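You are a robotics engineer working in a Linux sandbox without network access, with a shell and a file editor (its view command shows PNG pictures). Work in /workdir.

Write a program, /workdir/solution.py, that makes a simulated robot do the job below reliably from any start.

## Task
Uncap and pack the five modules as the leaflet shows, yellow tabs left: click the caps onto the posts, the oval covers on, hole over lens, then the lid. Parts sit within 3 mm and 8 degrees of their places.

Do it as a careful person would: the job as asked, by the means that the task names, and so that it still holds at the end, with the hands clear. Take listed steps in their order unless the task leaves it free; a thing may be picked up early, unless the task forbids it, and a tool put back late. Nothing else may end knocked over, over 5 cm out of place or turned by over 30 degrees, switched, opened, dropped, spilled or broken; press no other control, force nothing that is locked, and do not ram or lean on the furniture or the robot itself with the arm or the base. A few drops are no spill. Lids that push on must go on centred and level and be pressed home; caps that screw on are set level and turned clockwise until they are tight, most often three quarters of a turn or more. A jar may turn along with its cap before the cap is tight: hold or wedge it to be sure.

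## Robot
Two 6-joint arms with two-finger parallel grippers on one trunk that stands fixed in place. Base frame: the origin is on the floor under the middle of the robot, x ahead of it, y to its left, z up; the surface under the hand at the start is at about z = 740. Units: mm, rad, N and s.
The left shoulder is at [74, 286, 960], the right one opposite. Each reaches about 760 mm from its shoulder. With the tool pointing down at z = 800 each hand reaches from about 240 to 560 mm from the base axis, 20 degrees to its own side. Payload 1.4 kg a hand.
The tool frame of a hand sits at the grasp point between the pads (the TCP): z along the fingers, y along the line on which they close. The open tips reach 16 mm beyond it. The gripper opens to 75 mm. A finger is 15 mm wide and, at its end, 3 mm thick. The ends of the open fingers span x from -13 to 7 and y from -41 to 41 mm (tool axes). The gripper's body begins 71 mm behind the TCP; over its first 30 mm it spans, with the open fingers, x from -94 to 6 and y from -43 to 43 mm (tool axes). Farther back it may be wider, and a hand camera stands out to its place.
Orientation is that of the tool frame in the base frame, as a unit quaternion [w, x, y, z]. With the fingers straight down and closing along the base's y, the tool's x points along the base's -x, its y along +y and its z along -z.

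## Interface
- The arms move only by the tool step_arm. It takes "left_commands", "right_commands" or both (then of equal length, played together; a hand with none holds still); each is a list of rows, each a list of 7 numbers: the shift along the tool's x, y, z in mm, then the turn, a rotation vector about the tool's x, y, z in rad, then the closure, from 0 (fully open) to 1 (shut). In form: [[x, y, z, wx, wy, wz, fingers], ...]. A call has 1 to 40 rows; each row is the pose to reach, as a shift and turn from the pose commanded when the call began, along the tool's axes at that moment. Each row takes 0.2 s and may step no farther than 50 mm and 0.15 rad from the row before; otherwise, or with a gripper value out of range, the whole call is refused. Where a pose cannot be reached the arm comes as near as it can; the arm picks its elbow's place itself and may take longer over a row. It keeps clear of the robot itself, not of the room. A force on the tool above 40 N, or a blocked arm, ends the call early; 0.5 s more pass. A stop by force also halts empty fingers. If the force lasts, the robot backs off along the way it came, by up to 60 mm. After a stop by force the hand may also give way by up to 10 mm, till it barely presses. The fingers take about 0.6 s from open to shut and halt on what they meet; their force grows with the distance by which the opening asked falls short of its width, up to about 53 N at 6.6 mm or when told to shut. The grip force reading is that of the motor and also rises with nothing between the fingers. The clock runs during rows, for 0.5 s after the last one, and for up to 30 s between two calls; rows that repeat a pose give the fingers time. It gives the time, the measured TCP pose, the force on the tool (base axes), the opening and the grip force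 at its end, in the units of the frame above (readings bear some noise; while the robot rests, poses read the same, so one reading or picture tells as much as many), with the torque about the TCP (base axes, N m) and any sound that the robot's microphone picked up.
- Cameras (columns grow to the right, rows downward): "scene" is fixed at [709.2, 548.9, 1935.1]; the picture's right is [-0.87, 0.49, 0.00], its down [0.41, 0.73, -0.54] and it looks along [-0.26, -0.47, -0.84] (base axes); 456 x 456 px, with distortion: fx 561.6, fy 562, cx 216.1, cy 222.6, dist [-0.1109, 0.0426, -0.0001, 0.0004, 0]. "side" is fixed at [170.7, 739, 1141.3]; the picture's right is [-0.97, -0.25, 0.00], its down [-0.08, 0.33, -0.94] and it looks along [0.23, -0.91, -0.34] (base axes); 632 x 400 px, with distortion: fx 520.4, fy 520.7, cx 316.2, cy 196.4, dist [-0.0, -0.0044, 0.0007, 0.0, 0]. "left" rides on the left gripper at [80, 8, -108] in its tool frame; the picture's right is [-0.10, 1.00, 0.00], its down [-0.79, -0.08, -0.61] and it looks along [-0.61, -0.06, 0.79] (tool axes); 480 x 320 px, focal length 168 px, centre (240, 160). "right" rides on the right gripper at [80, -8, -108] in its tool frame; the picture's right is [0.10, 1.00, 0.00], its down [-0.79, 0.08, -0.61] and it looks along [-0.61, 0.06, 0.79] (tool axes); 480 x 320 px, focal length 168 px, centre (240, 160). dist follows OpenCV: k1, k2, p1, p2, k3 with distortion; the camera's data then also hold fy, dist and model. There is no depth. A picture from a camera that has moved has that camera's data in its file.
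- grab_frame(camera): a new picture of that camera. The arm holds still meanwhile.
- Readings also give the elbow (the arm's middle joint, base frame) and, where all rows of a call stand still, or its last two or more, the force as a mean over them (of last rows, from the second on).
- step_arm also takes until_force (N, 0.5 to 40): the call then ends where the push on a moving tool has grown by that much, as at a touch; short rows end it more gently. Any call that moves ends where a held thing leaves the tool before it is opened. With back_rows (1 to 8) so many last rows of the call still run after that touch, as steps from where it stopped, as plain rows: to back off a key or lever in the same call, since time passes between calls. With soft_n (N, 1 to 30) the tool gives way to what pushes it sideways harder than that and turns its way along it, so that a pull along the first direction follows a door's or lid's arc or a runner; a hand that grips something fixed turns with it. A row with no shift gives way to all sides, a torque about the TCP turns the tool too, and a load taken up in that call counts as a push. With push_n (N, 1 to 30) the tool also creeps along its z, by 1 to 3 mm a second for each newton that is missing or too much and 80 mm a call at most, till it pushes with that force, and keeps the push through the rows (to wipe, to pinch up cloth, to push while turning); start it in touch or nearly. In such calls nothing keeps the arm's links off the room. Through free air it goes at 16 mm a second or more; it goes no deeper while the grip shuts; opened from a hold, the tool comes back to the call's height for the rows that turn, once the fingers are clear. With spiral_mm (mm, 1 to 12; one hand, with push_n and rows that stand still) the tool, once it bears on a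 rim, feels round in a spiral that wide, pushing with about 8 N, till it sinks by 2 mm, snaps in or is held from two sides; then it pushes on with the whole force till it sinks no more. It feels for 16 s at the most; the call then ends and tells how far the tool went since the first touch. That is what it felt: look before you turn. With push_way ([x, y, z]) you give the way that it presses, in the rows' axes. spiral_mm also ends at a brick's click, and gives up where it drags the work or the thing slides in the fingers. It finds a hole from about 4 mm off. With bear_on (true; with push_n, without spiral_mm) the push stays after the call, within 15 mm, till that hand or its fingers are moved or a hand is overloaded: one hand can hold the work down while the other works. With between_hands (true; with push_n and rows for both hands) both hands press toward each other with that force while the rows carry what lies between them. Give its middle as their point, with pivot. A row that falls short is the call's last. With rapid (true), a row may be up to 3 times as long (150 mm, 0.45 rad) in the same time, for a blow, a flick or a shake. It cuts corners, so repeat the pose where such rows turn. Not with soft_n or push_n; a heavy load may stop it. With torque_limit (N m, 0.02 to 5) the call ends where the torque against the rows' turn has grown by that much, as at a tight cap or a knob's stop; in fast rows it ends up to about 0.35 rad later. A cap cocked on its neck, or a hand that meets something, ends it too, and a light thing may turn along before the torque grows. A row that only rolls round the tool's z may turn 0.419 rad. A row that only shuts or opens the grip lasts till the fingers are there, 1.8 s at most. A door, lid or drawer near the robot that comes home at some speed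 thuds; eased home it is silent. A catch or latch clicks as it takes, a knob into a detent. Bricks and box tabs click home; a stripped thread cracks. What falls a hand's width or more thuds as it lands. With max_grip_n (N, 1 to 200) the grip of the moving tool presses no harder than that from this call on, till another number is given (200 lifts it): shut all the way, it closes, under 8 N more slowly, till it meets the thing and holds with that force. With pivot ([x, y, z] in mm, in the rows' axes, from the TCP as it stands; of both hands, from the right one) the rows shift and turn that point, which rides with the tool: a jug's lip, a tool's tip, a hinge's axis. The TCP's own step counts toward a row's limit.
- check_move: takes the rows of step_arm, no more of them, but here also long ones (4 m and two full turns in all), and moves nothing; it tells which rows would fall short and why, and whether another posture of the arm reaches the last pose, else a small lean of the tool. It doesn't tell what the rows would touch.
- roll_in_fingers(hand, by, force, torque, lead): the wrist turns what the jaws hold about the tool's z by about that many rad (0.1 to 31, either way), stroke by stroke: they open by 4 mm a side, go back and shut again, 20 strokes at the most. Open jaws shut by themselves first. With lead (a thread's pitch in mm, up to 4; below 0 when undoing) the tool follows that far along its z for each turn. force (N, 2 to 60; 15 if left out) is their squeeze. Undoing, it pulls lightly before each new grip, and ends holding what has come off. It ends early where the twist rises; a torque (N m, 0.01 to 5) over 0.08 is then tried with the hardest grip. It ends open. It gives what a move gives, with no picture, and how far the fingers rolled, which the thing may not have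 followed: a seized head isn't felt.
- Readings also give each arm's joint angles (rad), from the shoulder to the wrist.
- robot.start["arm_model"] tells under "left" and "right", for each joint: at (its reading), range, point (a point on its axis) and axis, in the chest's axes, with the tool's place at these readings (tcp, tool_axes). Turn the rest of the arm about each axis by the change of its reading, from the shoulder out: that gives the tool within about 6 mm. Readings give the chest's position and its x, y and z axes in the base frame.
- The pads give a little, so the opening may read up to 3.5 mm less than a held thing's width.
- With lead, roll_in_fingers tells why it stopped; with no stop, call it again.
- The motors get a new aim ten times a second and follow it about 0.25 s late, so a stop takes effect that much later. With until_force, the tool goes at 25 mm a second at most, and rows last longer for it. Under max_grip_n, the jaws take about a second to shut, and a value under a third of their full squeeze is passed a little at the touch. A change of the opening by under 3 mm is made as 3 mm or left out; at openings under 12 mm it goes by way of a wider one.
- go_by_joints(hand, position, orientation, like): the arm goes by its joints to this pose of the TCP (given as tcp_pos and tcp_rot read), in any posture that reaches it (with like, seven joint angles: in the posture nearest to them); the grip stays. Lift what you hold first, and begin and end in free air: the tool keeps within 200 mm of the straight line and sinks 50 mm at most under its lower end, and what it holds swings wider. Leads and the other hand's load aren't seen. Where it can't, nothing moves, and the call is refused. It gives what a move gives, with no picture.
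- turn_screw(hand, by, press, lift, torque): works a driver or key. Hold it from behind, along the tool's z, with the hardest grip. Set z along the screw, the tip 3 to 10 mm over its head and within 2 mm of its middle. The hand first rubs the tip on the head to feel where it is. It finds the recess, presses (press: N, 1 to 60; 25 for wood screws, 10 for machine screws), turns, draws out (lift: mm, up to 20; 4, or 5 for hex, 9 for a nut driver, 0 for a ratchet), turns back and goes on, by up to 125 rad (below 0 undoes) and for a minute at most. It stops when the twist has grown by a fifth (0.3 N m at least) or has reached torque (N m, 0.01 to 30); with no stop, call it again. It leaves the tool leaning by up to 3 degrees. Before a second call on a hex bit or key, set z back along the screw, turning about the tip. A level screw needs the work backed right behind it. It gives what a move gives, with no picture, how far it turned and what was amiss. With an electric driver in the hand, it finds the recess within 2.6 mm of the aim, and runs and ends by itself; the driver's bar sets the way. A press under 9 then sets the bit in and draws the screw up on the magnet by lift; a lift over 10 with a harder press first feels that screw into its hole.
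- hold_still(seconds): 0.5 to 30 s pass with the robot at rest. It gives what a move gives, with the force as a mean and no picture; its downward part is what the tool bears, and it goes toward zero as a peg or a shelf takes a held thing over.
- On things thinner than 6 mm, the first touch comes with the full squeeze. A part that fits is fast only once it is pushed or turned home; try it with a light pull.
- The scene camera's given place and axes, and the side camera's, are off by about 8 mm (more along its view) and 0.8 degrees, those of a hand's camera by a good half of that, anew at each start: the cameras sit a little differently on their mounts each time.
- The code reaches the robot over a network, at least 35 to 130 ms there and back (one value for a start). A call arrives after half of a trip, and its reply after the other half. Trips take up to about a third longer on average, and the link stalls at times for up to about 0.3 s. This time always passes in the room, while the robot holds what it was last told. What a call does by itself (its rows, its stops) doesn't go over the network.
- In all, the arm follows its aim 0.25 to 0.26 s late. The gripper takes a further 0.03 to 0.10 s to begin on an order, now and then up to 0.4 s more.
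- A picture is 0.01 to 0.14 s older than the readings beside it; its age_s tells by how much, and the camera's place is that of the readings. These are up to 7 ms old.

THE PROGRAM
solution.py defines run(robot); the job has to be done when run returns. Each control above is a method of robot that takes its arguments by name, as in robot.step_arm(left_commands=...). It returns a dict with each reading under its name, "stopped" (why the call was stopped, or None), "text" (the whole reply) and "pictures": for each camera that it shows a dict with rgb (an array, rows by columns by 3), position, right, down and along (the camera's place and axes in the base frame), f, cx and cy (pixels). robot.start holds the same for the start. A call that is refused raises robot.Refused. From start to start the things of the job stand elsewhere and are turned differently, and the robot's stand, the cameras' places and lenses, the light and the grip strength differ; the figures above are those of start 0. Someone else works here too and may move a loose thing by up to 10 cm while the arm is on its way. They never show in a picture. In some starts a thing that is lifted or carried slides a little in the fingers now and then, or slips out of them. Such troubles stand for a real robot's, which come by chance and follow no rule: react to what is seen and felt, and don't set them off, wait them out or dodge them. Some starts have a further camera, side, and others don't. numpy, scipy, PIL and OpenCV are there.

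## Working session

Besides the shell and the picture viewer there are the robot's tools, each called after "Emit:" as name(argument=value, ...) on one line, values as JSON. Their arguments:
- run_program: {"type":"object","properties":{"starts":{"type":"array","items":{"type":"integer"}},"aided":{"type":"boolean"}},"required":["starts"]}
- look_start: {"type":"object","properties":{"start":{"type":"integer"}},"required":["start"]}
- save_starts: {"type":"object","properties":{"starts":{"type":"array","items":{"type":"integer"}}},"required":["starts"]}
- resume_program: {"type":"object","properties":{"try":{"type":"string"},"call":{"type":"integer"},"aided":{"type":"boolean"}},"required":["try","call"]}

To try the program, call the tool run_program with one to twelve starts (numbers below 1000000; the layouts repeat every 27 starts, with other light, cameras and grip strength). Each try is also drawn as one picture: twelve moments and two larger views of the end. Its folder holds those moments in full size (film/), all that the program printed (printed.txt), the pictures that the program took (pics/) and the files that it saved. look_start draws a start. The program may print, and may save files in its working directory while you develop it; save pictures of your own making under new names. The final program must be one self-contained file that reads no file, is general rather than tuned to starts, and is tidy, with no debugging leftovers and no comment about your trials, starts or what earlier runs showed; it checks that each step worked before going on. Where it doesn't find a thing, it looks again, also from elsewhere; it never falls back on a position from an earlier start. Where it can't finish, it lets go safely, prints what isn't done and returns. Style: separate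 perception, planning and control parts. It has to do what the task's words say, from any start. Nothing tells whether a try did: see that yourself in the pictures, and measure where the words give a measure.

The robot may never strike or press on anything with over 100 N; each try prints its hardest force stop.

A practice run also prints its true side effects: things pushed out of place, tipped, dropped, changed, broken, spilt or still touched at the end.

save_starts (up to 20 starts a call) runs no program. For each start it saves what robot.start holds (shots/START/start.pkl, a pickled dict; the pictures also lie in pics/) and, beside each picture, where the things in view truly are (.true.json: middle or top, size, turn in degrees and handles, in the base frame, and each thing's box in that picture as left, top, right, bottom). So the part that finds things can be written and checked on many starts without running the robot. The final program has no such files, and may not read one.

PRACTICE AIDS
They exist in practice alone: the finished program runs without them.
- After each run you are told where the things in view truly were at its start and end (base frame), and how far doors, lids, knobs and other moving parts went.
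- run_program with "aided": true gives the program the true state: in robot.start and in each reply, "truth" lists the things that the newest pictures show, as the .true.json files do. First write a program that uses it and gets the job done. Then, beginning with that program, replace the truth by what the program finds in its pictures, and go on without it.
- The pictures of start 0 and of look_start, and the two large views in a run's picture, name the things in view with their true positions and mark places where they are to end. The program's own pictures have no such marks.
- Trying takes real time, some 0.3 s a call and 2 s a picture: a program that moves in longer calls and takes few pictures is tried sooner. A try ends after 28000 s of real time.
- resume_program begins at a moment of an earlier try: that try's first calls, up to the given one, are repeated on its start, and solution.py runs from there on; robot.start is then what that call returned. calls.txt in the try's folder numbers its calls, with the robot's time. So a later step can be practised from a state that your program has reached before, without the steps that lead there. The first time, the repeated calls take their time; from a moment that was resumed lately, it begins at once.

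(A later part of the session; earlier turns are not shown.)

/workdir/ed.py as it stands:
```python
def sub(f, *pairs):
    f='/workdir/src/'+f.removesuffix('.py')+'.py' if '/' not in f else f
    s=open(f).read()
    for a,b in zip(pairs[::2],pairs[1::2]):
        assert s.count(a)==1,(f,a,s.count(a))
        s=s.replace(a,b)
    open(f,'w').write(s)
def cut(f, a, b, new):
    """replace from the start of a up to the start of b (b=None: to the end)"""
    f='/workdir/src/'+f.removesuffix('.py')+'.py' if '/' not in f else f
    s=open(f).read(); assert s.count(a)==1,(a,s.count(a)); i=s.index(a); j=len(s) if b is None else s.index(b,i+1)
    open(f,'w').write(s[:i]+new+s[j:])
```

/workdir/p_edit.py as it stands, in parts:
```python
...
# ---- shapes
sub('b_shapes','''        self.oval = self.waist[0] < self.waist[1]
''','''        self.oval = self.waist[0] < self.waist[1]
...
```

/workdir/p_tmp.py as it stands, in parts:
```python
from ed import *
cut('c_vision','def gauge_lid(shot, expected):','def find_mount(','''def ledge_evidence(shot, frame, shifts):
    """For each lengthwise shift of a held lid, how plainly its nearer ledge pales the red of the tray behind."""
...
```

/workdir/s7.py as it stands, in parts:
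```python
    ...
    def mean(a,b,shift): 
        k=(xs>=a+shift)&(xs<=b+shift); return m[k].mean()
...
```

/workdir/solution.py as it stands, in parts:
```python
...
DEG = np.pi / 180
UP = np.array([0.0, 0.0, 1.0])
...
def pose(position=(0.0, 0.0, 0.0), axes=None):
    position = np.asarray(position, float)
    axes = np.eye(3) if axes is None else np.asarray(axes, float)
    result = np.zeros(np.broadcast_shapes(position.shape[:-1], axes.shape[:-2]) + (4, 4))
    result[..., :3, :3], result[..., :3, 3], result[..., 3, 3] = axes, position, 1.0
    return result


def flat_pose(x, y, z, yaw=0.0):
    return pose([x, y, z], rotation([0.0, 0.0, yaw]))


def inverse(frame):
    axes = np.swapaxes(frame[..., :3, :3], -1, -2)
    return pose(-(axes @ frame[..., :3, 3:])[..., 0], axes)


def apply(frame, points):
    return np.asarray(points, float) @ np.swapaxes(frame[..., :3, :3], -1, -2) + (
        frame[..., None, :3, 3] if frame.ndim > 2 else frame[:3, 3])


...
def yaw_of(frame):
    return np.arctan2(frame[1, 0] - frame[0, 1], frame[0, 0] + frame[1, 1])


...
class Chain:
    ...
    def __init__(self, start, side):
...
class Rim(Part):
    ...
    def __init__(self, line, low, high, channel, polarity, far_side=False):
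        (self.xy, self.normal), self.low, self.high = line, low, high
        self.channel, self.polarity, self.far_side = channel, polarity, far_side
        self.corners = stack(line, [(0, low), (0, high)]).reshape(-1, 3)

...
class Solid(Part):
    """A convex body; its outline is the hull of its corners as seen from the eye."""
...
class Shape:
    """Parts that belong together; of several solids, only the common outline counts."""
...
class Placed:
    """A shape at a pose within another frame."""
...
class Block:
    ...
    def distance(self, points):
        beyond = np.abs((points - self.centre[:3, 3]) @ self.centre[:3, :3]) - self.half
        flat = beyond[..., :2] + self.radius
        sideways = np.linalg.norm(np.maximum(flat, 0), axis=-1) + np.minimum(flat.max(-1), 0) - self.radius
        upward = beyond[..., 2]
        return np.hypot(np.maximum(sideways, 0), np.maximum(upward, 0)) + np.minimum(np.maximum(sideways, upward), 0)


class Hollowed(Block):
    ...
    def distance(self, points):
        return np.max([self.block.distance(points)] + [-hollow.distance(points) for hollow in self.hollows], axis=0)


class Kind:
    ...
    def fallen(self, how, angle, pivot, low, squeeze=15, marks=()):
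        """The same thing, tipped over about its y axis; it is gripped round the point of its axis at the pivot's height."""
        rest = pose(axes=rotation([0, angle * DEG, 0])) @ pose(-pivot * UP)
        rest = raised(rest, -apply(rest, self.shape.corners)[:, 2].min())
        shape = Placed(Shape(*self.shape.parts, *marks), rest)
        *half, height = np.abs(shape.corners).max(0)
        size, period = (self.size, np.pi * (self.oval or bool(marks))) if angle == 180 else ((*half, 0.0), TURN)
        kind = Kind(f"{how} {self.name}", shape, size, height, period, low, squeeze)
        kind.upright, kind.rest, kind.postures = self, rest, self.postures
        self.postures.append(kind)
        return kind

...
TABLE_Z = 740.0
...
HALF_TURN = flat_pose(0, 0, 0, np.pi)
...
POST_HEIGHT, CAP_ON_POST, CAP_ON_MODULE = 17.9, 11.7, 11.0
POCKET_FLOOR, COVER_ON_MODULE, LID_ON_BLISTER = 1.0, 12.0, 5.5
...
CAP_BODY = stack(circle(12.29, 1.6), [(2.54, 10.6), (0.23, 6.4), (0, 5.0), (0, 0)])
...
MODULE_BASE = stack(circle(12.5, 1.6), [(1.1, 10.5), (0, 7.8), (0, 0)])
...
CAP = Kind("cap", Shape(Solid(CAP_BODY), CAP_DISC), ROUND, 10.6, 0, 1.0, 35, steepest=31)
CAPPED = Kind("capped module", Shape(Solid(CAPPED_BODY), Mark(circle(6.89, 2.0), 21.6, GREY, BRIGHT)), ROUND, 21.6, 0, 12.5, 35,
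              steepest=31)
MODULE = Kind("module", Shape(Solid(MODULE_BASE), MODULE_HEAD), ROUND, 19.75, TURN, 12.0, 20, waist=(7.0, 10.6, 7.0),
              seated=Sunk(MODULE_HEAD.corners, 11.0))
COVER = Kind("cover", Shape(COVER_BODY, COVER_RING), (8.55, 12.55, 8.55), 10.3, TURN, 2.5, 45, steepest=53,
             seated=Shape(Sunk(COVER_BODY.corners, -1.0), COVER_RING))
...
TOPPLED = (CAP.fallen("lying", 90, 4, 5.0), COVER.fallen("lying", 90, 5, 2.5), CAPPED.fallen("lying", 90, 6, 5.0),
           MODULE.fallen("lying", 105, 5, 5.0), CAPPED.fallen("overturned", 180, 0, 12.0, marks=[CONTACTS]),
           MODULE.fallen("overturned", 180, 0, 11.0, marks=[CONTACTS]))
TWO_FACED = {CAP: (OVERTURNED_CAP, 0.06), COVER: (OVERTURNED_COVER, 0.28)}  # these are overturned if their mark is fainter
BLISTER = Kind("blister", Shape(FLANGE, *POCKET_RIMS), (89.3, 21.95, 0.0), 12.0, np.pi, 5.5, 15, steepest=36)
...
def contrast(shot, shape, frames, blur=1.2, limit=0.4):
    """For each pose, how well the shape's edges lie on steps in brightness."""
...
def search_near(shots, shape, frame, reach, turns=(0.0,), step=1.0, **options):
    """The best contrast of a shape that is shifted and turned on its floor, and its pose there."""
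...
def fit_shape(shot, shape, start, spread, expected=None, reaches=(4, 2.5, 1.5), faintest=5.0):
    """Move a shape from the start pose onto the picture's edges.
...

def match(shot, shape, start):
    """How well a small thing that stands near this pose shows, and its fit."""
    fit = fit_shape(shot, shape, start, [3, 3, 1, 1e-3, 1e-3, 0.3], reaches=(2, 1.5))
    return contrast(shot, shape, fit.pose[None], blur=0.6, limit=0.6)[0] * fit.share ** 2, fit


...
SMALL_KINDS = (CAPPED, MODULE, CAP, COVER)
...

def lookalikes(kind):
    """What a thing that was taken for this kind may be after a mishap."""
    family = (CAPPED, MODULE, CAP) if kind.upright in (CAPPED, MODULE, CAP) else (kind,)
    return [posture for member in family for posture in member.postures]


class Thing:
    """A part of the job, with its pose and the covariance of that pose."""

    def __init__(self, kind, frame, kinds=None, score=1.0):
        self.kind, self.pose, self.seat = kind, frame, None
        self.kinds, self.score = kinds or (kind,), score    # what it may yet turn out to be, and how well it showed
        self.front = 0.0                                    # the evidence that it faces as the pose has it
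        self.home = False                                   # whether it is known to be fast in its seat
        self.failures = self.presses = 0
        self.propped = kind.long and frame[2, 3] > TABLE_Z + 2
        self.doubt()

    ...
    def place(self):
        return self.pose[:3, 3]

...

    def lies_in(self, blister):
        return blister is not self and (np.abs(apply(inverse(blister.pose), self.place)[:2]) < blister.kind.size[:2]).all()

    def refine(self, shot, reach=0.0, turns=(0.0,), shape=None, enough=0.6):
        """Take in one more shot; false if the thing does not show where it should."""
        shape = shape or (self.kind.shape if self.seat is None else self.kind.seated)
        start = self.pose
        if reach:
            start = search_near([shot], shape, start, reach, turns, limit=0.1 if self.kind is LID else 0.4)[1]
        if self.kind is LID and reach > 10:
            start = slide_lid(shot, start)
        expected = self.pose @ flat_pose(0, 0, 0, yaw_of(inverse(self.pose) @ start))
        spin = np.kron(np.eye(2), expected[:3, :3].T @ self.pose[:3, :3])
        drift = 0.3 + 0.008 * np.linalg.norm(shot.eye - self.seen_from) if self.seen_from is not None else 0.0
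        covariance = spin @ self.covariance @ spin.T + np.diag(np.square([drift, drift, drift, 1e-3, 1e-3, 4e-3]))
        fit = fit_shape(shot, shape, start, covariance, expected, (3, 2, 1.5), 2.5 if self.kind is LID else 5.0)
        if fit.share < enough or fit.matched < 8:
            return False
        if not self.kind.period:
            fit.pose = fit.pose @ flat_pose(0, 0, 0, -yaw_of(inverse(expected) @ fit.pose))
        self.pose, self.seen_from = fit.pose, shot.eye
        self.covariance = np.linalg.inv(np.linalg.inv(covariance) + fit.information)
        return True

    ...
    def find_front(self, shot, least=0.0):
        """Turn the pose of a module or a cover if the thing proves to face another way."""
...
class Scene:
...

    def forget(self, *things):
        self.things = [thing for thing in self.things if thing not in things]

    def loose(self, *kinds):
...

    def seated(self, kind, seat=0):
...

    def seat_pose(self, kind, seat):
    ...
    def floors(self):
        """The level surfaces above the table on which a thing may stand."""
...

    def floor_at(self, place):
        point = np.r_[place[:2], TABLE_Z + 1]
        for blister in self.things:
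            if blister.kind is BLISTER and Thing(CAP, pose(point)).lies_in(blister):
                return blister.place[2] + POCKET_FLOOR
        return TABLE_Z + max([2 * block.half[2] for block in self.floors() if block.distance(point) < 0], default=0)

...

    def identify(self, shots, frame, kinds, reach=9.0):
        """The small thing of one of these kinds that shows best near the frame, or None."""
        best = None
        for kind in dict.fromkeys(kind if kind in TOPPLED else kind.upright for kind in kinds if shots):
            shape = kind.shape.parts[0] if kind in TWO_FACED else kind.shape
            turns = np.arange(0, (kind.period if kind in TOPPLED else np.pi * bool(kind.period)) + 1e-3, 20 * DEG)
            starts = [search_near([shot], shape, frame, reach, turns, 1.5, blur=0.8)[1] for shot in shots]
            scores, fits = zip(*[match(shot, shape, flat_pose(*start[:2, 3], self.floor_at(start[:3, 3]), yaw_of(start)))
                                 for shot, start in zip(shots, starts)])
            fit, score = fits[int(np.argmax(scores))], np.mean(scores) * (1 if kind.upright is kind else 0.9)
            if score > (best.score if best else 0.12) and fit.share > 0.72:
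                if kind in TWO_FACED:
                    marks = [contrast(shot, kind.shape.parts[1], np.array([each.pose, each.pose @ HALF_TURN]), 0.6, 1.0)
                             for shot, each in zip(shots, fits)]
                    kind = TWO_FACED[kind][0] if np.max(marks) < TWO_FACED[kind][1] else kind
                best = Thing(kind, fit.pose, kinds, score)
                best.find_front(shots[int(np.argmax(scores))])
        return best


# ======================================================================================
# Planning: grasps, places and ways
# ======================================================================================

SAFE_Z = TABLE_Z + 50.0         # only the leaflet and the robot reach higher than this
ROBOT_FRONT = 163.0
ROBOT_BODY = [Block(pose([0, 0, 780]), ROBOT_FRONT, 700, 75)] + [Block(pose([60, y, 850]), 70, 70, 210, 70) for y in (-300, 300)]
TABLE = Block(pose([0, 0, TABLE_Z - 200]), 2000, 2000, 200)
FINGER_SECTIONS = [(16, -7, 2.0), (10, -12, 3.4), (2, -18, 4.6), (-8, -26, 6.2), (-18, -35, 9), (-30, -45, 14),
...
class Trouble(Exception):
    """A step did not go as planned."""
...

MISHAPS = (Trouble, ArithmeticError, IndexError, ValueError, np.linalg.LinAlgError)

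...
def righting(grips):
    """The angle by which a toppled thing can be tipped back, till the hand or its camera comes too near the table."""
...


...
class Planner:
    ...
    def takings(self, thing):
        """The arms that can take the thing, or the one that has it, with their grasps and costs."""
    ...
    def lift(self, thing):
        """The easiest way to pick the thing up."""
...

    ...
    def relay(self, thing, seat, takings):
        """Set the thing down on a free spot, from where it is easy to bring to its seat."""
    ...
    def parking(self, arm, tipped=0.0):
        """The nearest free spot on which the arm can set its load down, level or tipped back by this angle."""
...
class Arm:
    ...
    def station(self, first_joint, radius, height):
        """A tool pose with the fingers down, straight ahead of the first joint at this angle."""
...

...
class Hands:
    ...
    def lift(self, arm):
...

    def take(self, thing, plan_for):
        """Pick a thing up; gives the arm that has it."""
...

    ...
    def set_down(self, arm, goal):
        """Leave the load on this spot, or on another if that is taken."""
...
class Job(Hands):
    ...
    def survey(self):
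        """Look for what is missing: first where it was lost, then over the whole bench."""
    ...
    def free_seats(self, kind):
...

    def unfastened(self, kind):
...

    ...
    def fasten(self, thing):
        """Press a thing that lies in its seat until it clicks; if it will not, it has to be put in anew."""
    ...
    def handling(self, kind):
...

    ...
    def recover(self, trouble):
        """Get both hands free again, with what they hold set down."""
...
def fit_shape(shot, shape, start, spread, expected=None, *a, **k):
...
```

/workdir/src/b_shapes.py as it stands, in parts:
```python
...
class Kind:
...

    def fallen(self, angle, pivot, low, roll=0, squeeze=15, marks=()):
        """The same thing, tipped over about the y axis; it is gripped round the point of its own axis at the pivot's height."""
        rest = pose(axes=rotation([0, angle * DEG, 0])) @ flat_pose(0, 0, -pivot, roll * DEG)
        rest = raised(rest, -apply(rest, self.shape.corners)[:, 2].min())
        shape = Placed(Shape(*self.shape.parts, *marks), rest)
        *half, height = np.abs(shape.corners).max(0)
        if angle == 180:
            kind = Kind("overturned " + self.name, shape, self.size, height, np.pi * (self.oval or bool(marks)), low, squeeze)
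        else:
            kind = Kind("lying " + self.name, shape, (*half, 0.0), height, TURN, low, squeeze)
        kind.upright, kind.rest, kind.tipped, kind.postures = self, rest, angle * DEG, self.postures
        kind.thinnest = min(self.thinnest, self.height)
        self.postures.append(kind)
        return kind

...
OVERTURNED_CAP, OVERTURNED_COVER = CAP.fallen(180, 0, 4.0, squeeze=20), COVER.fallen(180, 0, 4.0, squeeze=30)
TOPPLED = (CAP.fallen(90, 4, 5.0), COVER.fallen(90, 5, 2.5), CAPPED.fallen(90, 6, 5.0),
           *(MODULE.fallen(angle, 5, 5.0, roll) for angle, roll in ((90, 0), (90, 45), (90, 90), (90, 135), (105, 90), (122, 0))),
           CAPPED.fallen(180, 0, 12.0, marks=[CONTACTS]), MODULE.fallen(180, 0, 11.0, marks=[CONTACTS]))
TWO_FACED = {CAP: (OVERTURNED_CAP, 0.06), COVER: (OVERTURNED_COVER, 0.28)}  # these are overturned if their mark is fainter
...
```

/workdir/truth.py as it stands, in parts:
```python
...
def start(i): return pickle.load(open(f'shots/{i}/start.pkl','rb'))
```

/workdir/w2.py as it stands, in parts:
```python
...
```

```bash
cd /workdir && cat src/h_job.py; cat src/z_dev.py; cat e27.py; cat e21.py
```

```text
# ======================================================================================
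# The job
# ======================================================================================

class Job(Hands):
    """The steps of the leaflet, one after the other, each tried again if it goes wrong."""

    STEPS = {BLISTER: "the blister in its nest", CAP: "caps on the posts", MODULE: "modules in the pockets",
             COVER: "covers on the modules", LID: "the lid on the blister"}
    SOURCES = {CAP: (CAP, CAPPED)}
    SWEEP = {"left": [(300, 180), (300, 400), (470, 400), (470, 180)],
             "right": [(250, -50), (230, -250), (230, -420), (400, -450), (400, -250), (580, -400), (580, -150)]}
    OUTSKIRTS = {"left": [(620, 350), (430, 30)], "right": [(680, -200), (680, -450), (520, -560)]}
    PATIENCE = 10       # the mishaps that are put up with in one step of the leaflet

    def __init__(self, robot):
        super().__init__(robot)
        self.sweeps, self.disturbed = 0, False
        self.survey_due, self.leads = True, []      # whether something has to be looked for, and where things were lost

    # ---- getting to know the bench

    def prepare(self):
        """Find the plate, and learn the errors of cameras and arms."""
        pictures, shots = dict(self.link.reading["pictures"]), []
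        for attempt in range(4):
            for arm in self.arms:
                mount, share = find_mount(pictures[arm.side], arm.read_pose)
                arm.mount = mount if share > 0.6 or arm.mount is None else arm.mount
                dbg('  mount %.2f' % share)  # DEV
            self.scene.plate = guess_plate([Shot(picture) for picture in pictures.values()])
            if self.scene.plate is not None:
                self.calibration.start_over(self.scene.plate)
                shots = []
                for arm in (self.right, self.left):
                    self.stand_by(self.planner.other(arm))
                    shots.append(self.calibrate(arm))
                if min(map(len, shots)) >= 3:
                    self.calibration.fix_plate()
                    self.scene.find_leaflet(sum(shots, [])[::3])
                    return
            for arm in self.arms:
                self.travel(arm, arm.station(0.25 * attempt - 0.2, 270, 930))
            pictures = {camera: self.link.picture(camera) for camera in pictures}
        self.scene.plate = None
        raise Trouble("the plate with the posts is not to be found")

    def sweep(self):
        """Shots of the whole bench, each time from other places."""
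        aside, shots = 50 * bool(self.sweeps) * np.array([np.cos(2.4 * self.sweeps), np.sin(2.4 * self.sweeps)]), []
        for arm in self.arms:
            self.stand_by(self.planner.other(arm))
            arm.closure = 0.0
            for target in self.SWEEP[arm.side] + (self.OUTSKIRTS[arm.side] if self.sweeps else []):
                if self.view(arm, np.array([*(target + aside), TABLE_Z]), 270 - 30 * (self.sweeps % 2)):
                    shots.append(self.look(arm))
        self.sweeps += 1
        return shots

    def look_around(self, place):
        """Shots of one place from several sides."""
        arm, shots = min(self.arms, key=lambda arm: np.linalg.norm((place - arm.chain.base)[:2])), []
        self.stand_by(self.planner.other(arm))
        arm.closure = 0.0
        target = np.array([max(place[0], 240), place[1], TABLE_Z])
        for turn, lean in ((0, 20), (45, 10), (-45, 10), (0, -5)):
            if any(self.view(arm, target, distance, turn * DEG, lean * DEG, off * DEG) for distance, off in ((220, 25), (270, 10))):
                shots.append(self.look(arm))
        return shots

    def seek(self, place):
        self.survey_due, self.disturbed, self.leads = True, True, self.leads + [place]

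    def survey(self):
        """Look for what is missing: first where it was lost, then over the whole bench."""
        scene, self.survey_due, self.scene.strangers = self.scene, False, []
        for lead in self.leads[-2:] + [None] * 2:
            shots = self.sweep() if lead is None else self.look_around(lead)
            if not shots:
                continue
            if lead is None and len(scene.trays) < len(TRAY_SIZES):
                scene.find_trays(shots)
            scene.confirm(shots)
            for kind in (BLISTER, LID):
                if kind in scene.missing():
                    scene.find_long(shots, kind, lead)
            if MODULE in scene.missing():
                scene.find_in_pockets(shots)
            kinds = [kind for kind in scene.missing() if kind in (SMALL_KINDS if self.disturbed else (CAPPED, COVER))]
            scene.find_small(shots, [posture for kind in kinds for posture in (kind.postures if self.disturbed else [kind])])
            for thing in scene.things: show(self, 'survey', thing) if thing.seat is None else 0  # DEV
            if not scene.missing():
                self.leads = []
                return

    # ---- seats

    def free_seats(self, kind):
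        seats = [seat for seat in range(1 if kind.long else 5) if not self.scene.seated(kind, seat)]
        return [seat for seat in seats if kind is not COVER or self.scene.seated(MODULE, seat)]

    def unfastened(self, kind):
        return [thing for thing in self.scene.things if thing.kind is kind and thing.seat is not None and not thing.home]

    def best_seat(self, thing):
        """The free seat that is easiest to fill with this thing."""
        takings, seats = self.planner.takings(thing), self.free_seats(thing.kind)
        costs = [min(self.planner.direct(thing, self.scene.seat_pose(thing.kind, seat), takings).cost, 9) for seat in seats]
        return seats[int(np.argmin(costs))]

    def bring(self, thing):
        """Take the thing and carry it to a seat, or to a free spot from where that is easier."""
        seat = self.best_seat(thing)
        self.deliver(self.take(thing, lambda thing: self.planner.carry(thing, self.scene.seat_pose(thing.kind, seat))), seat)

    def deliver(self, arm, seat):
        thing = arm.load
        plan = self.planner.carry(thing, self.scene.seat_pose(thing.kind, seat))
        dbg('  deliver', thing.kind.name, seat, 'cost %.1f' % plan.cost, plan.final)  # DEV
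        if plan.final and thing.kind is LID:
            self.close_pack(arm, plan.goal)
        elif plan.final:
            self.seat(arm, seat, plan.goal)
        else:
            self.set_down(arm, self.planner.parking(arm) if plan.goal is None else plan.goal)

    def seat(self, arm, seat, goal):
        """Put the load into its seat, press it home and see that it is there."""
        thing, kind, clicks = arm.load, arm.load.kind, self.link.clicks
        spot = self.planner.touch_spot(arm, goal) if kind is COVER else None
        if spot is not None:
            self.find_foot(arm, spot)
        self.work_in(arm, goal, self.scene.seated(MODULE, seat) if kind is COVER else None)
        if kind is COVER and self.link.clicks > clicks:
            self.centre(arm, goal)
        self.let_go(arm)
        thing.pose, thing.seat, thing.home = self.scene.seat_pose(kind, seat), seat, self.link.clicks > clicks
        self.move(arm, raised(arm.tool, 25), 60, 0)
        thing.home = self.link.clicks > clicks
        checkpoint(self, arm=arm.side)  # DEV
        if kind in (BLISTER, MODULE):
            self.check_seat(arm, thing)
            thing.home = True

    def close_pack(self, arm, goal):
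        """Let the lid slip over the blister by its own weight."""
        lid, seating = arm.load, SEATINGS[LID]
        self.measure_lid(arm)
        self.hover(arm, goal, seating.entry + 2.0)
        self.let_go(arm)
        lid.pose, lid.seat = goal, 0
        self.move(arm, raised(arm.tool, 30), 60, 0)
        self.inspect(arm, lid); lid.pose = goal  # DEV

    def fasten(self, thing):
        """Press a thing that lies in its seat until it clicks; if it will not, it has to be put in anew."""
        thing.presses += 1
        thing.home = self.press_home(thing, (-1, 0, 1)[thing.presses % 3] * (thing.kind is LID))
        if not thing.home and thing.presses % 3 == 0:
            if thing.kind is not COVER:
                thing.seat, thing.propped = None, thing.kind.long
                raise Trouble(f"the {thing.kind.name} does not click home")
            self.check_seat(self.planner.press(thing).arm, thing)
            thing.home = True

    # ---- the steps

    def uncap(self, capped):
        """Pull the cap off between the hands, click it onto a post, and put the bare module by."""
        clicks = self.link.clicks
        holder = self.grip(capped, self.planner.lift)
        taker = self.planner.other(holder)
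        if self.link.clicks < clicks and self.leaves_module(holder):
            cap = self.note_uncapped(holder)
            self.check_load(holder, fresh=True)
            return self.deliver(holder, self.best_seat(cap))
        module = self.join(self.lift(holder), MODULE, CONTACTS, 40)
        self.met = {arm.side: (arm.q, arm.slack) for arm in self.arms}
        self.pull_apart(holder, taker)
        self.scene.things.append(module)
        cap = self.note_uncapped(holder)
        self.stand_by(taker)
        self.check_load(holder, fresh=True)
        self.deliver(holder, self.best_seat(cap))
        self.put_by(self.hand_back(taker))

    def leaves_module(self, holder):
        """Lift a cap that the squeeze alone has popped off; true if its module is seen to stay behind."""
        frame, views = holder.load.level, self.planner.side_views(holder, holder.tool, behind=True)
        self.move(holder, raised(holder.tool, 22), 30)
        for tool in views[:3]:
            self.travel(holder, tool)
            module = self.scene.identify([self.look(holder).masked([holder.load.hull], 3)], frame, (MODULE,), 12)
            dbg('    left behind', module and module.score)  # DEV
            if module:
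                self.scene.things.append(module)
                return True
        return False

    def note_uncapped(self, holder):
        """From now on this hand holds a cap alone; gives that cap."""
        self.scene.forget(holder.load)
        holder.load, holder.load_pose = Thing(CAP, holder.load.pose), holder.load_pose @ pose(CAP_ON_MODULE * UP)
        self.scene.things.append(holder.load)
        return holder.load

    def put_by(self, arm):
        """Set a bare module down where it is handy for the pocket that will be its own."""
        seat = self.free_seats(MODULE)[len(self.scene.loose(MODULE)) - 1]
        plan = self.planner.relay(arm.load, self.scene.seat_pose(MODULE, seat), self.planner.takings(arm.load))
        self.set_down(arm, self.planner.parking(arm) if plan.goal is None else plan.goal)

    def turn_over(self, overturned):
        """Pass a cap or a cover that lies upside down to the other hand, which sets it down the right way up."""
        giver, kind = self.take(overturned, self.planner.lift), overturned.kind
        overturned.kind, giver.load_pose = kind.upright, giver.load_pose @ kind.rest
        try:
            thing = self.join(giver, kind.upright, COVER_RING if kind.upright is COVER else CAP_DISC, 30)
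        finally:
            overturned.kind, giver.load_pose = kind, giver.load_pose @ inverse(kind.rest)
        self.scene.forget(overturned)
        self.scene.things.append(thing)
        self.let_go(giver, 8)
        self.draw_back(giver, -thing.pose[:3, 2])
        self.stand_by(giver)
        taker = self.planner.other(giver)
        self.set_down(taker, self.planner.parking(taker))

    def stand_up(self, thing):
        """Take a toppled thing, tip it back as far as the hand allows, and let it settle on its foot."""
        arm = self.grip(thing, self.planner.lift)
        self.move(arm, raised(arm.tool, 22), 50)
        goal = self.planner.parking(arm, righting(inverse(arm.load_pose)))
        self.travel(arm, self.holding(arm, goal, 25))
        self.feel_load(arm)
        self.move(arm, self.holding(arm, goal, -5), 20)
        self.let_go(arm, 8)
        self.move(arm, raised(arm.tool, 40))
        self.scene.forget(thing)
        self.seek(thing.place)

    def handling(self, kind):
        if kind.upright is not kind:
            return self.stand_up if kind in TOPPLED else self.turn_over
        return self.uncap if kind is CAPPED else self.bring

    def advance(self, kind):
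        """Do one piece of work toward filling the seats of this kind."""
        things = self.scene.loose(*self.SOURCES.get(kind, (kind,)))
        if self.survey_due:
            return self.survey()
        if self.unfastened(kind):
            return self.fasten(self.unfastened(kind)[0])
        if not things:
            self.survey_due = self.disturbed = True
            raise Trouble(f"no {kind.name} is in sight")
        thing = min(things, key=lambda thing: (thing.failures, thing.kind is not kind, self.planner.lift(thing).cost))
        inside = [other for other in self.scene.loose(*SMALL_KINDS) if kind is BLISTER and other.lies_in(thing)]
        try:
            if inside:
                arm = self.take(inside[0], self.planner.lift)
                self.set_down(arm, self.planner.parking(arm))
            else:
                self.handling(thing.kind)(thing)
        except MISHAPS:
            thing.failures, thing.kinds = thing.failures + 1, lookalikes(thing.kind)
            raise

    def recover(self, trouble):
        """Get both hands free again, with what they hold set down."""
        for _ in range(5):
            dbg('TROUBLE', trouble); checkpoint(self)  # DEV
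            if isinstance(trouble, Lost):
                self.scene.forget(trouble.thing)
                self.seek(trouble.thing.place)
            try:
                for arm in self.arms:
                    self.rise(arm)
                    self.feel_load(arm)
                for arm in sorted(self.arms, key=lambda arm: arm.from_below):
                    if arm.from_below:
                        self.put_by(self.hand_back(arm))
                    elif arm.load:
                        self.set_down(arm, self.planner.parking(arm))
                return
            except MISHAPS as another:
                dbg('' if isinstance(another, Trouble) else 'CRASH ' + __import__('traceback').format_exc())  # DEV
                trouble = another
        raise trouble

    def undone(self):
        counts = {kind: sum(thing.kind is kind and thing.home for thing in self.scene.things) for kind in self.STEPS}
        return [text if kind.long else f"{5 - counts[kind]} {text}" for kind, text in self.STEPS.items()
                if counts[kind] < (1 if kind.long else 5)]

    def next_step(self, mishaps):
        """The first step of the leaflet that is still open and can be worked on, or None."""
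        steps = [BLISTER] if self.free_seats(BLISTER) else [kind for kind in self.STEPS if self.free_seats(kind) or self.unfastened(kind)]
        return next((kind for kind in steps if mishaps[kind] <= self.PATIENCE and (kind is not LID or len(steps) == 1)), None)

    def work(self):
        mishaps = collections.Counter()
        for _ in range(160):
            kind = self.next_step(mishaps)
            if kind is None:
                return
            try:
                self.advance(kind)
                checkpoint(self)  # DEV
            except MISHAPS as trouble:
                dbg('' if isinstance(trouble, Trouble) else 'CRASH ' + __import__('traceback').format_exc())  # DEV
                mishaps[kind] += 1
                self.recover(trouble)

    def finish(self):
        """Leave nothing in the fingers, take the hands clear, and tell what is not done."""
        for arm in self.arms:
            with contextlib.suppress(*MISHAPS):
                if arm.load:
                    self.lay_down(arm)
        for arm in self.arms:
            with contextlib.suppress(*MISHAPS):
                self.stand_by(arm)
        print("Not done: " + ", ".join(self.undone()) if self.undone() else "All five modules are packed.")


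def run(robot):
    job = Job(robot)
    try:
        job.prepare()
        job.work()
    except MISHAPS as trouble:
        print(f"Giving up: {trouble}.")
    finally:
        job.finish()


import pickle, time
np.set_printoptions(precision=2, suppress=True, linewidth=170)
import collections as _c
LOG = _c.deque(maxlen=1); _log = open('log.pks', 'wb'); _fits = open('fits.pks', 'wb')
def _packed(e):
    r = e['reply']
    if not r.get('pictures'): return e
    return {**e, 'reply': {**r, 'pictures': {k: {**p, 'rgb': cv2.imencode('.png', p['rgb'], [cv2.IMWRITE_PNG_COMPRESSION, 1])[1].tobytes()} for k, p in r['pictures'].items()}}}
_out = open('dev.txt', 'w')
def dbg(*a): print(*a, file=_out, flush=True)
_call = Link.call
def _logged(self, name, **k):
    r = _call(self, name, **k); _logged.n += 1
    LOG.append(dict(n=_logged.n, name=name, args=k, reply=r, arms={a.side: dict(tool=a.tool, mount=a.mount, q=a.q.copy(), aim=a.aim_q.copy(), width=a.width) for a in self.arms}, plate=self.arms[0].calibration.plate() if self.arms else None))
    pickle.dump(_packed(LOG[-1]), _log)
    extra = [l for l in r['text'].split('\n') if not l.startswith(('left_', 'right_', 'chest', 'time_s', 'taken', 'left joints', 'right joints', 'truth'))]
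    if extra or r['stopped']: dbg('   #', _logged.n, name, r['stopped'], extra)
    return r
_logged.n = 0
Link.call = _logged
_TRUE = {'blister': 'blister strip', 'cap': 'round transport', 'capped module': 'sample', 'module': 'sample', 'cover': 'oval', 'overturned cover': 'oval', 'lid': 'blister lid'}
def show(hands, label, thing, arm=None):
    T = [t for t in LOG[-1]['reply'].get('truth', []) if t['name'].startswith(_TRUE.get(thing.kind.upright.name, '?'))]
    if arm: hands.carry_along()
    text = ''
    if T:
        mid = apply(thing.pose @ thing.kind.rest, [0, 0, {'blister': 6, 'lid': 9.75, 'cap': 5.4, 'cover': 5.15}.get(thing.kind.upright.name, 10)])
        t = min(T, key=lambda t: np.linalg.norm(mid - t['centre']))
        text = 'err %s yaw %.1f' % ((mid - t['centre']).round(1), wrap(yaw_of(thing.pose) - t.get('yaw', 0) * DEG, thing.kind.period or 1e-9) / DEG)
    dbg('   ', _logged.n, label, thing.kind.name, thing.place.round(1), 'yaw %.0f' % (yaw_of(thing.pose) / DEG), text, 'front %.2f' % thing.front if thing.kind in (MODULE, COVER) else '')
def _kind(name, k=0): return [p for v in (CAP, CAPPED, MODULE, COVER, BLISTER, LID) for p in v.postures if p.name == name][k]
Kind.__reduce__ = lambda self: (_kind, (self.name, [p for p in self.postures if p.name == self.name].index(self)))
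def checkpoint(job, **v):
    link = job.link; robot, link.robot = link.robot, None
    pickle.dump((job, v), open('ck%d.pkl' % _logged.n, 'wb')); link.robot = robot; dbg('checkpoint', _logged.n, 'cpu %.0f' % time.process_time())
def restore(robot, run, n):
    import glob
    job, v = pickle.load(open(glob.glob(f'/workdir/runs/{run}*/ck{n}.pkl')[0], 'rb'))
    job.link.robot = robot; _logged.n = n
    return job
import sys as _sys, types as _types
_m = _types.ModuleType('sol'); _sys.modules['sol'] = _m
for _k, _v in list(globals().items()):
    if isinstance(_v, type) and _v.__module__ == __name__: _v.__module__ = 'sol'; setattr(_m, _k, _v)
_kind.__module__ = 'sol'; _m._kind = _kind
_fit = fit_shape
def fit_shape(shot, shape, start, spread, expected=None, *a, **k):
    f = _fit(shot, shape, start, spread, expected, *a, **k)
    if _sys._getframe(1).f_code.co_name not in ('identify', 'find_mount'):
        pickle.dump(dict(n=_logged.n, camera=shot.camera, hidden=np.packbits(shot.hidden), shape=shape, start=start, spread=spread, expected=expected, pose=f.pose, share=f.share, matched=f.matched, by=_sys._getframe(1).f_code.co_name), _fits)
    return f
def save_log():
    _log.flush(); _fits.flush()
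def load_ck(robot, run, n):
    job, v = pickle.load(open(f'/workdir/runs/{run}/ck{n}.pkl', 'rb'))
    job.link.robot = robot; _logged.n = n; job.__dict__.setdefault('disturbed', False)
    return job, v
def pair(near):
    T = LOG[-1]['reply'].get('truth', [])
    c, m = (min((t for t in T if t['name'].startswith(name)), key=lambda t: np.linalg.norm(t['centre'] - near), default=None) for name in ('oval', 'sample'))
    return '?' if not c or not m else 'true %s yaw %d %d tilt %s %s mod %s' % (np.subtract(c['centre'], m['centre']).astype(int), c['yaw'], m['yaw'], c['tilt'], m['tilt'], np.array(m['centre'], int))
import traceback, os
def guarded(f):
    try: f()
    except Exception: dbg(traceback.format_exc()); print('EXC', traceback.format_exc()[-200:])
    finally: save_log()
DROPS = {}
_travel = Hands.travel
def _dropping(self, arm, goal, rest=3):
    name = arm.load and arm.load.kind.name
    if name in DROPS and DROPS[name] and arm.load.failures == 0 and np.linalg.norm((goal - arm.tool)[:2, 3]) > 60 and not all(a.load for a in self.arms):
        if DROPS[name].pop(0):
            path = self.planner.route(arm, goal)
            arm.follow(path[:int(len(path) * 0.55)], 0)
            arm.set_width(arm.width + 14); arm.set_width(0)
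            self.carry_along(); dbg('DROP', name, _logged.n, arm.load.place)
            raise _gone(arm)
    return _travel(self, arm, goal, rest)
def _gone(arm):
    thing, arm.load = arm.load, None
    return Lost(thing, 'was dropped')
Hands.travel = _dropping
_advance = Job.advance
def _limited(self, kind):
    if _logged.n > 2300: raise SystemExit
    return _advance(self, kind)
Job.advance = _limited
def run(robot):
    job = Job(robot); start = int(os.getcwd().split('start')[-1].split('_')[0])
    if 1000 <= start < 2000: DROPS.update({'capped module': [1, 0, 1], 'cap': [0, 1, 0, 0, 1], 'module': [0, 0, 0, 1, 0, 0, 0, 0, 0, 0, 0, 0, 0, 0, 0, 1], 'cover': [1, 0, 0, 0, 1]})
    def body():
        job.prepare(); checkpoint(job)
        try: job.work()
        except SystemExit: pass
        job.finish(); print('calls', _logged.n, 'cpu %.0f' % time.process_time())
    guarded(body)
import traceback, os
def only(job, kind, n=1):
    for _ in range(12):
        if not (job.free_seats(kind) or job.unfastened(kind)) or n == 0: return
        try: job.advance(kind); checkpoint(job)
        except Trouble as t: n -= 1; job.recover(t)
def guarded(f):
    try: f()
    except Exception: dbg(traceback.format_exc()); print('EXC', traceback.format_exc()[-200:])
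    finally: save_log()
def run(robot):
    job = Job(robot); start = int(os.getcwd().split('start')[-1].split('_')[0])
    def body():
        job.prepare(); checkpoint(job)
        if 270 <= start < 540: only(job, BLISTER, 3); only(job, LID, 1)
        else: job.work()
        job.finish(); print('calls', _logged.n, 'cpu %.0f' % time.process_time())
    guarded(body)
```

```bash
cd /workdir && cat w5.py; cat w4.py | head -60; cat ed.py; cat mk.sh; cat sh.sh
```

```text
from w2 import *
import collections,time,sys
keys=list(dict.fromkeys((d['run'],d['key']) for d in D))
DIR={('1083',49):-41,('1085',-83):2,('1085',-28):-117,('1085',-104):-13,('1089',80):-10,('1089',103):-167,('1089',87):-3,('1089',111):21,('1089',112):-158,('1097',-122):-32,('1097',111):-159,('1097',-84):-84,('t557',-95):-3}
CAP_ON=CAP_BODY+CAP_ON_MODULE*UP
def variant(name,kindsfor,step,reaches,spread,rolltilt):
    ok=collections.Counter(); shares=[]; t0=time.time()
    for key in keys:
        S=sorted([d for d in D if (d['run'],d['key'])==key and d['dist']<260 and d['name']!='cover'],key=lambda d:d['dist'])
        for d in S[::2]:
            sh=dshot(d); fl=d['c'][2]-12.6; fl=min([740,748,750],key=lambda z:abs(z-fl)); out=[]
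            for k,shape in kindsfor(d['name']):
                st=search_near([sh],shape,flat_pose(*d['c'][:2],fl),9,np.arange(0,k.period+1e-3,step*DEG),1.5,blur=.8)[1]
                fit=fit_shape(sh,shape,st,spread,reaches=reaches)
                out.append((contrast(sh,shape,fit.pose[None],blur=.6,limit=.6)[0]*fit.share**2*(1 if k.upright is k else .9),fit.share,k,yaw_of(fit.pose)/DEG))
            s,share,k,yaw=max(out,key=lambda o:o[0]); good=k.name.startswith('lying') and abs(wrap((yaw-DIR[d['run'][-4:],d['t']['yaw']])*DEG,TURN))<25*DEG
            ok[d['name'][:3],'good' if good else 'bad','>.72' if share>.72 and s>.12 else '>.6' if share>.6 and s>.1 else 'low']+=1
    print(name,sorted(ok.items()),'%.0fs'%(time.time()-t0))
base=lambda n:[(k,k.shape) for k in KIND[n].postures]
two=Shape(Solid(MODULE_BASE),Solid(CAP_ON),CAPPED.shape.parts[1])
alt=lambda n:[(k,Placed(two,k.rest) if k.name=='lying capped module' else k.shape) for k in KIND[n].postures]
sp=[3,3,1,1e-3,1e-3,.3]
V={'a':('base',base,20,(2,1.5),sp,0),'b':('reach',base,20,(4,2.5,1.5),sp,0),'c':('two',alt,20,(4,2.5,1.5),sp,0),'d':('two15',alt,12,(3,2,1.5),[3,3,2,1e-3,.05,.3],0)}
for v in sys.argv[1]: variant(*V[v])
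from w2 import *
import collections,time
sc=Scene(); res=collections.defaultdict(list); t0=time.time(); ims=[];labs=[]
keys=list(dict.fromkeys((d['run'],d['key']) for d in D))
for key in keys:
    S=sorted([d for d in D if (d['run'],d['key'])==key],key=lambda d:d['dist'])
    for d in S[::3]:
        sh=dshot(d); up=KIND[d['name']]
        fl=d['c'][2]-(12.6 if d['name']!='cover' else 8.6); fl=min([740,748,750],key=lambda z:abs(z-fl)); sc.floor_at=lambda p:fl
        out=[]
        for k in lookalikes(up):
            f=sc.identify([sh],flat_pose(*d['c'][:2],fl),[k],9)
            if f: out.append((round(float(f.score),2),f.kind.name,round(f.kind.tipped/DEG),round(yaw_of(f.pose)/DEG),f))
        out.sort(key=lambda o:-o[0])
        print(d['run'][-4:],d['name'],d['t']['tilt'],d['t']['yaw'],'%d'%d['dist'],[o[:4] for o in out[:3]])
        if out and d['name']=='module':
            f=out[0][4]; h=int(22*168/d['dist']*1.15)
            ims.append(cv2.resize(crop(sh,sh.project(d['c']),h,max(1,round(100/h)),[(f.kind.shape,f.pose)],.6),(190,190))); labs.append('%.2f %s'%(f.score,f.kind.name[:11]))
mont(ims,8,'v/a.png',labs); print(time.time()-t0)
def sub(f, *pairs):
    f='/workdir/src/'+f.removesuffix('.py')+'.py' if '/' not in f else f
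    s=open(f).read()
    for a,b in zip(pairs[::2],pairs[1::2]):
        assert s.count(a)==1,(f,a,s.count(a))
        s=s.replace(a,b)
    open(f,'w').write(s)
def cut(f, a, b, new):
    """replace from the start of a up to the start of b (b=None: to the end)"""
    f='/workdir/src/'+f.removesuffix('.py')+'.py' if '/' not in f else f
    s=open(f).read(); assert s.count(a)==1,(a,s.count(a)); i=s.index(a); j=len(s) if b is None else s.index(b,i+1)
    open(f,'w').write(s[:i]+new+s[j:])
#!/bin/bash
cat src/[a-y]_*.py src/z_dev.py "$@" > solution.py
#!/bin/bash
# sh.sh RUN pattern before after
grep -v 'plate \|cal \|mount\|hovering\|arrived\|settled\|in hand\|survey\|^$' runs/$1/dev.txt | grep -m1 -B$3 -A$4 "$2" | cut -c1-${5:-140}
```

```bash
cd /workdir && cp -r src src_bak9 && cat > ed12.py <<'EOF'
from ed import *
sub('b_shapes',
'''    def fallen(self, angle, pivot, low, roll=0, squeeze=15, marks=()):''',
'''    def fallen(self, angle, pivot, low, roll=0, squeeze=15, marks=(), parts=None):''',
'''Placed(Shape(*self.shape.parts, *marks), rest)''', '''Placed(Shape(*(parts or self.shape.parts), *marks), rest)''',
'''TOPPLED = (CAP.fallen(90, 4, 5.0), COVER.fallen(90, 5, 2.5), CAPPED.fallen(90, 6, 5.0),
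''','''TOPPLED = (CAP.fallen(90, 4, 5.0), COVER.fallen(90, 5, 2.5),
           CAPPED.fallen(90, 6, 5.0, parts=[Solid(MODULE_BASE), Solid(CAP_BODY + CAP_ON_MODULE * UP), CAPPED.shape.parts[1]]),
''')
sub('c_vision',
'''def match(shot, shape, start):
    """How well a small thing that stands near this pose shows, and its fit."""
    fit = fit_shape(shot, shape, start, [3, 3, 1, 1e-3, 1e-3, 0.3], reaches=(2, 1.5))
''','''def match(shot, shape, start, toppled):
    """How well a small thing that rests near this pose shows, and its fit."""
    spread, reaches = ([3, 3, 2, 1e-3, 0.05, 0.3], (3, 2, 1.5)) if toppled else ([3, 3, 1, 1e-3, 1e-3, 0.3], (2, 1.5))
    fit = fit_shape(shot, shape, start, spread, reaches=reaches)
''')
cut('d_scene','def lookalikes(kind):','class Thing:','')
sub('d_scene',
'''    def forget(self, *things):''','''    def lookalikes(self, kind):
        """What a thing that was taken for this kind may be after a mishap."""
        family = (MODULE,) if all(self.seated(CAP, seat) for seat in range(5)) else (CAPPED, MODULE, CAP)
        return [posture for member in (family if kind.upright in family else [kind]) for posture in member.postures]

    def strays(self):
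        """The loose small things that lie on the plate or in the blister, where they are in the way."""
        return [thing for thing in self.loose(*SMALL_KINDS) if self.blister_under(thing.place)
                or self.floors()[-1].distance(np.r_[thing.place[:2], TABLE_Z + 1]) < 0]

    def forget(self, *things):''',
'''    def lies_in(self, blister):
        return blister is not self and (np.abs(apply(inverse(blister.pose), self.place)[:2]) < blister.kind.size[:2]).all()

''','',
'''    def floor_at(self, place):
        point = np.r_[place[:2], TABLE_Z + 1]
        for blister in self.things:
            if blister.kind is BLISTER and Thing(CAP, pose(point)).lies_in(blister):
                return blister.place[2] + POCKET_FLOOR
        return''','''    def blister_under(self, place):
        return next((thing for thing in self.things if thing.kind is BLISTER
                     and (np.abs(apply(inverse(thing.level), place)[:2]) < BLISTER.size[:2]).all()), None)

    def floor_at(self, place):
        blister, point = self.blister_under(place), np.r_[place[:2], TABLE_Z + 1]
        if blister:
            return blister.place[2] + POCKET_FLOOR
        return''',
'''        if fit.share < enough or fit.matched < 8:''','''        if fit.share < enough - 0.1 * (self.kind in TOPPLED) or fit.matched < 8:''')
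cut('d_scene','    def identify(self',None,'''    def identify(self, shots, frame, kinds, reach=9.0):
        """The small thing of one of these kinds that shows best near the frame, or None."""
        outlines = dict.fromkeys(kind if kind in TOPPLED else kind.upright for kind in kinds if shots)
        perches = [0, BLISTER.height - POCKET_FLOOR] if self.blister_under(frame[:3, 3]) else [0]
        found = [self.find_as(kind, shots, frame, reach, perch) for kind, perch in itertools.product(outlines, perches)]
        for thing in filter(None, found):   # half a capped module looks much like a bare one, or like a cap
            thing.kinds, thing.score = kinds, thing.score * (0.7 if thing.kind.upright in (CAP, MODULE) and CAPPED in kinds else 1)
        return max(filter(None, found), key=lambda thing: thing.score, default=None)

    def find_as(self, kind, shots, frame, reach, perch):
        """A thing with the outline of this kind near the frame, this high above the floor, or None."""
        shape, toppled = kind.shape.parts[0] if kind in TWO_FACED else kind.shape, kind in TOPPLED
        turns = np.arange(0, kind.period + 1e-3, 12 * DEG) if toppled else np.arange(0, np.pi * bool(kind.period) + 1e-3, 20 * DEG)
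        frame = flat_pose(*frame[:2, 3], self.floor_at(frame[:3, 3]) + perch, yaw_of(frame))
        starts = [search_near([shot], shape, frame, reach, turns, 1.5, blur=0.8)[1] for shot in shots]
        starts = [flat_pose(*start[:2, 3], self.floor_at(start[:3, 3]) + perch, yaw_of(start)) for start in starts]
        scores, fits = zip(*[match(shot, shape, start, toppled) for shot, start in zip(shots, starts)])
        best, score = int(np.argmax(scores)), np.mean(scores) * (0.9 if toppled else 1) * (0.8 if perch else 1)
        if score < 0.12 or fits[best].share < (0.6 if toppled else 0.72):
            return None
        if kind in TWO_FACED:
            marks = [contrast(shot, kind.shape.parts[1], np.array([fit.pose, fit.pose @ HALF_TURN]), 0.6, 1.0)
                     for shot, fit in zip(shots, fits)]
            kind = TWO_FACED[kind][0] if np.max(marks) < TWO_FACED[kind][1] else kind
        thing = Thing(kind, fits[best].pose, score=score)
        thing.find_front(shots[best])
        return thing
''')
sub('d_scene','''    def __init__(self, kind, frame, kinds=None, score=1.0):''','''    def __init__(self, kind, frame, score=1.0):''',
'''        self.kinds, self.score = kinds or (kind,), score    # what''','''        self.kinds, self.score = (kind,), score             # what''')
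sub('h_job',
'''        seat = self.free_seats(MODULE)[len(self.scene.loose(MODULE)) - 1]
        plan = self.planner.relay(arm.load, self.scene.seat_pose(MODULE, seat), self.planner.takings(arm.load))
        self.set_down(arm, self.planner.parking(arm) if plan.goal is None else plan.goal)
''','''        seats = self.free_seats(MODULE)
        self.put_near(arm, self.scene.seat_pose(MODULE, seats[(len(self.scene.loose(MODULE)) - 1) % len(seats)]))

    def put_near(self, arm, frame):
        plan = self.planner.relay(arm.load, frame, self.planner.takings(arm.load))
        self.set_down(arm, self.planner.parking(arm) if plan.goal is None else plan.goal)
''',
'''        goal = self.planner.parking(arm, righting(inverse(arm.load_pose)))
''','''        angle = righting(inverse(arm.load_pose))
        if angle < min(thing.kind.tipped - 45 * DEG, 60 * DEG):
            self.put_near(arm, arm.station(0.0, 380, TABLE_Z))
            raise Trouble(f"the {thing.kind.name} needs another grip to be stood up")
        goal = self.planner.parking(arm, angle)
''')
cut('h_job','    def advance(self, kind):','    def recover(','''    def clear_away(self, thing):
        arm = self.take(thing, self.planner.lift)
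        self.set_down(arm, self.planner.parking(arm))

    def advance(self, kind):
        """Do one piece of work toward filling the seats of this kind."""
        strays = [thing for thing in self.scene.strays() if thing.failures < 3]
        things = strays or self.scene.loose(*self.SOURCES.get(kind, (kind,)))
        if self.survey_due:
            return self.survey()
        if self.unfastened(kind):
            return self.fasten(self.unfastened(kind)[0])
        if not things:
            self.survey_due = self.disturbed = True
            raise Trouble(f"no {kind.name} is in sight")
        thing = min(things, key=lambda thing: (thing.failures, thing.kind is not kind, self.planner.lift(thing).cost))
        try:
            (self.clear_away if strays and thing.kind not in TOPPLED else self.handling(thing.kind))(thing)
        except MISHAPS:
            thing.failures, thing.kinds = thing.failures + 1, self.scene.lookalikes(thing.kind)
            raise

''')
sub('e_plan','MISHAPS = (Trouble, ArithmeticError, IndexError, ValueError, np.linalg.LinAlgError)','MISHAPS = (Trouble, ArithmeticError, AttributeError, LookupError, TypeError, ValueError, cv2.error)')
EOF
python ed12.py && ./mk.sh e21.py && cd /tmp && python -c "
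import sys; sys.path.insert(0,'/workdir')
import solution as s, numpy as np
print(issubclass(np.linalg.LinAlgError, ValueError), [k.name for k in s.TOPPLED])" && cd /workdir && grep -n "lies_in\|lookalikes\|Thing(" src/*.py | cut -c1-170
```

```text
True ['lying cap', 'lying cover', 'lying capped module', 'lying module', 'lying module', 'lying module', 'lying module', 'lying module', 'lying module', 'overturned capped module', 'overturned module']
src/d_scene.py:131:    def lookalikes(self, kind):
src/d_scene.py:273:            module = Thing(MODULE, self.seat_pose(MODULE, seat))
src/d_scene.py:287:            self.things.append(Thing(kind, frame))
src/d_scene.py:294:                self.things.append(Thing(kind, self.resting(kind, frame)))
src/d_scene.py:351:        thing = Thing(kind, fits[best].pose, score=score)
src/g_skills.py:489:        seen = Thing(kind, thing.pose)
src/h_job.py:205:        holder.load, holder.load_pose = Thing(CAP, holder.load.pose), holder.load_pose @ pose(CAP_ON_MODULE * UP)
src/h_job.py:275:            thing.failures, thing.kinds = thing.failures + 1, self.scene.lookalikes(thing.kind)
```

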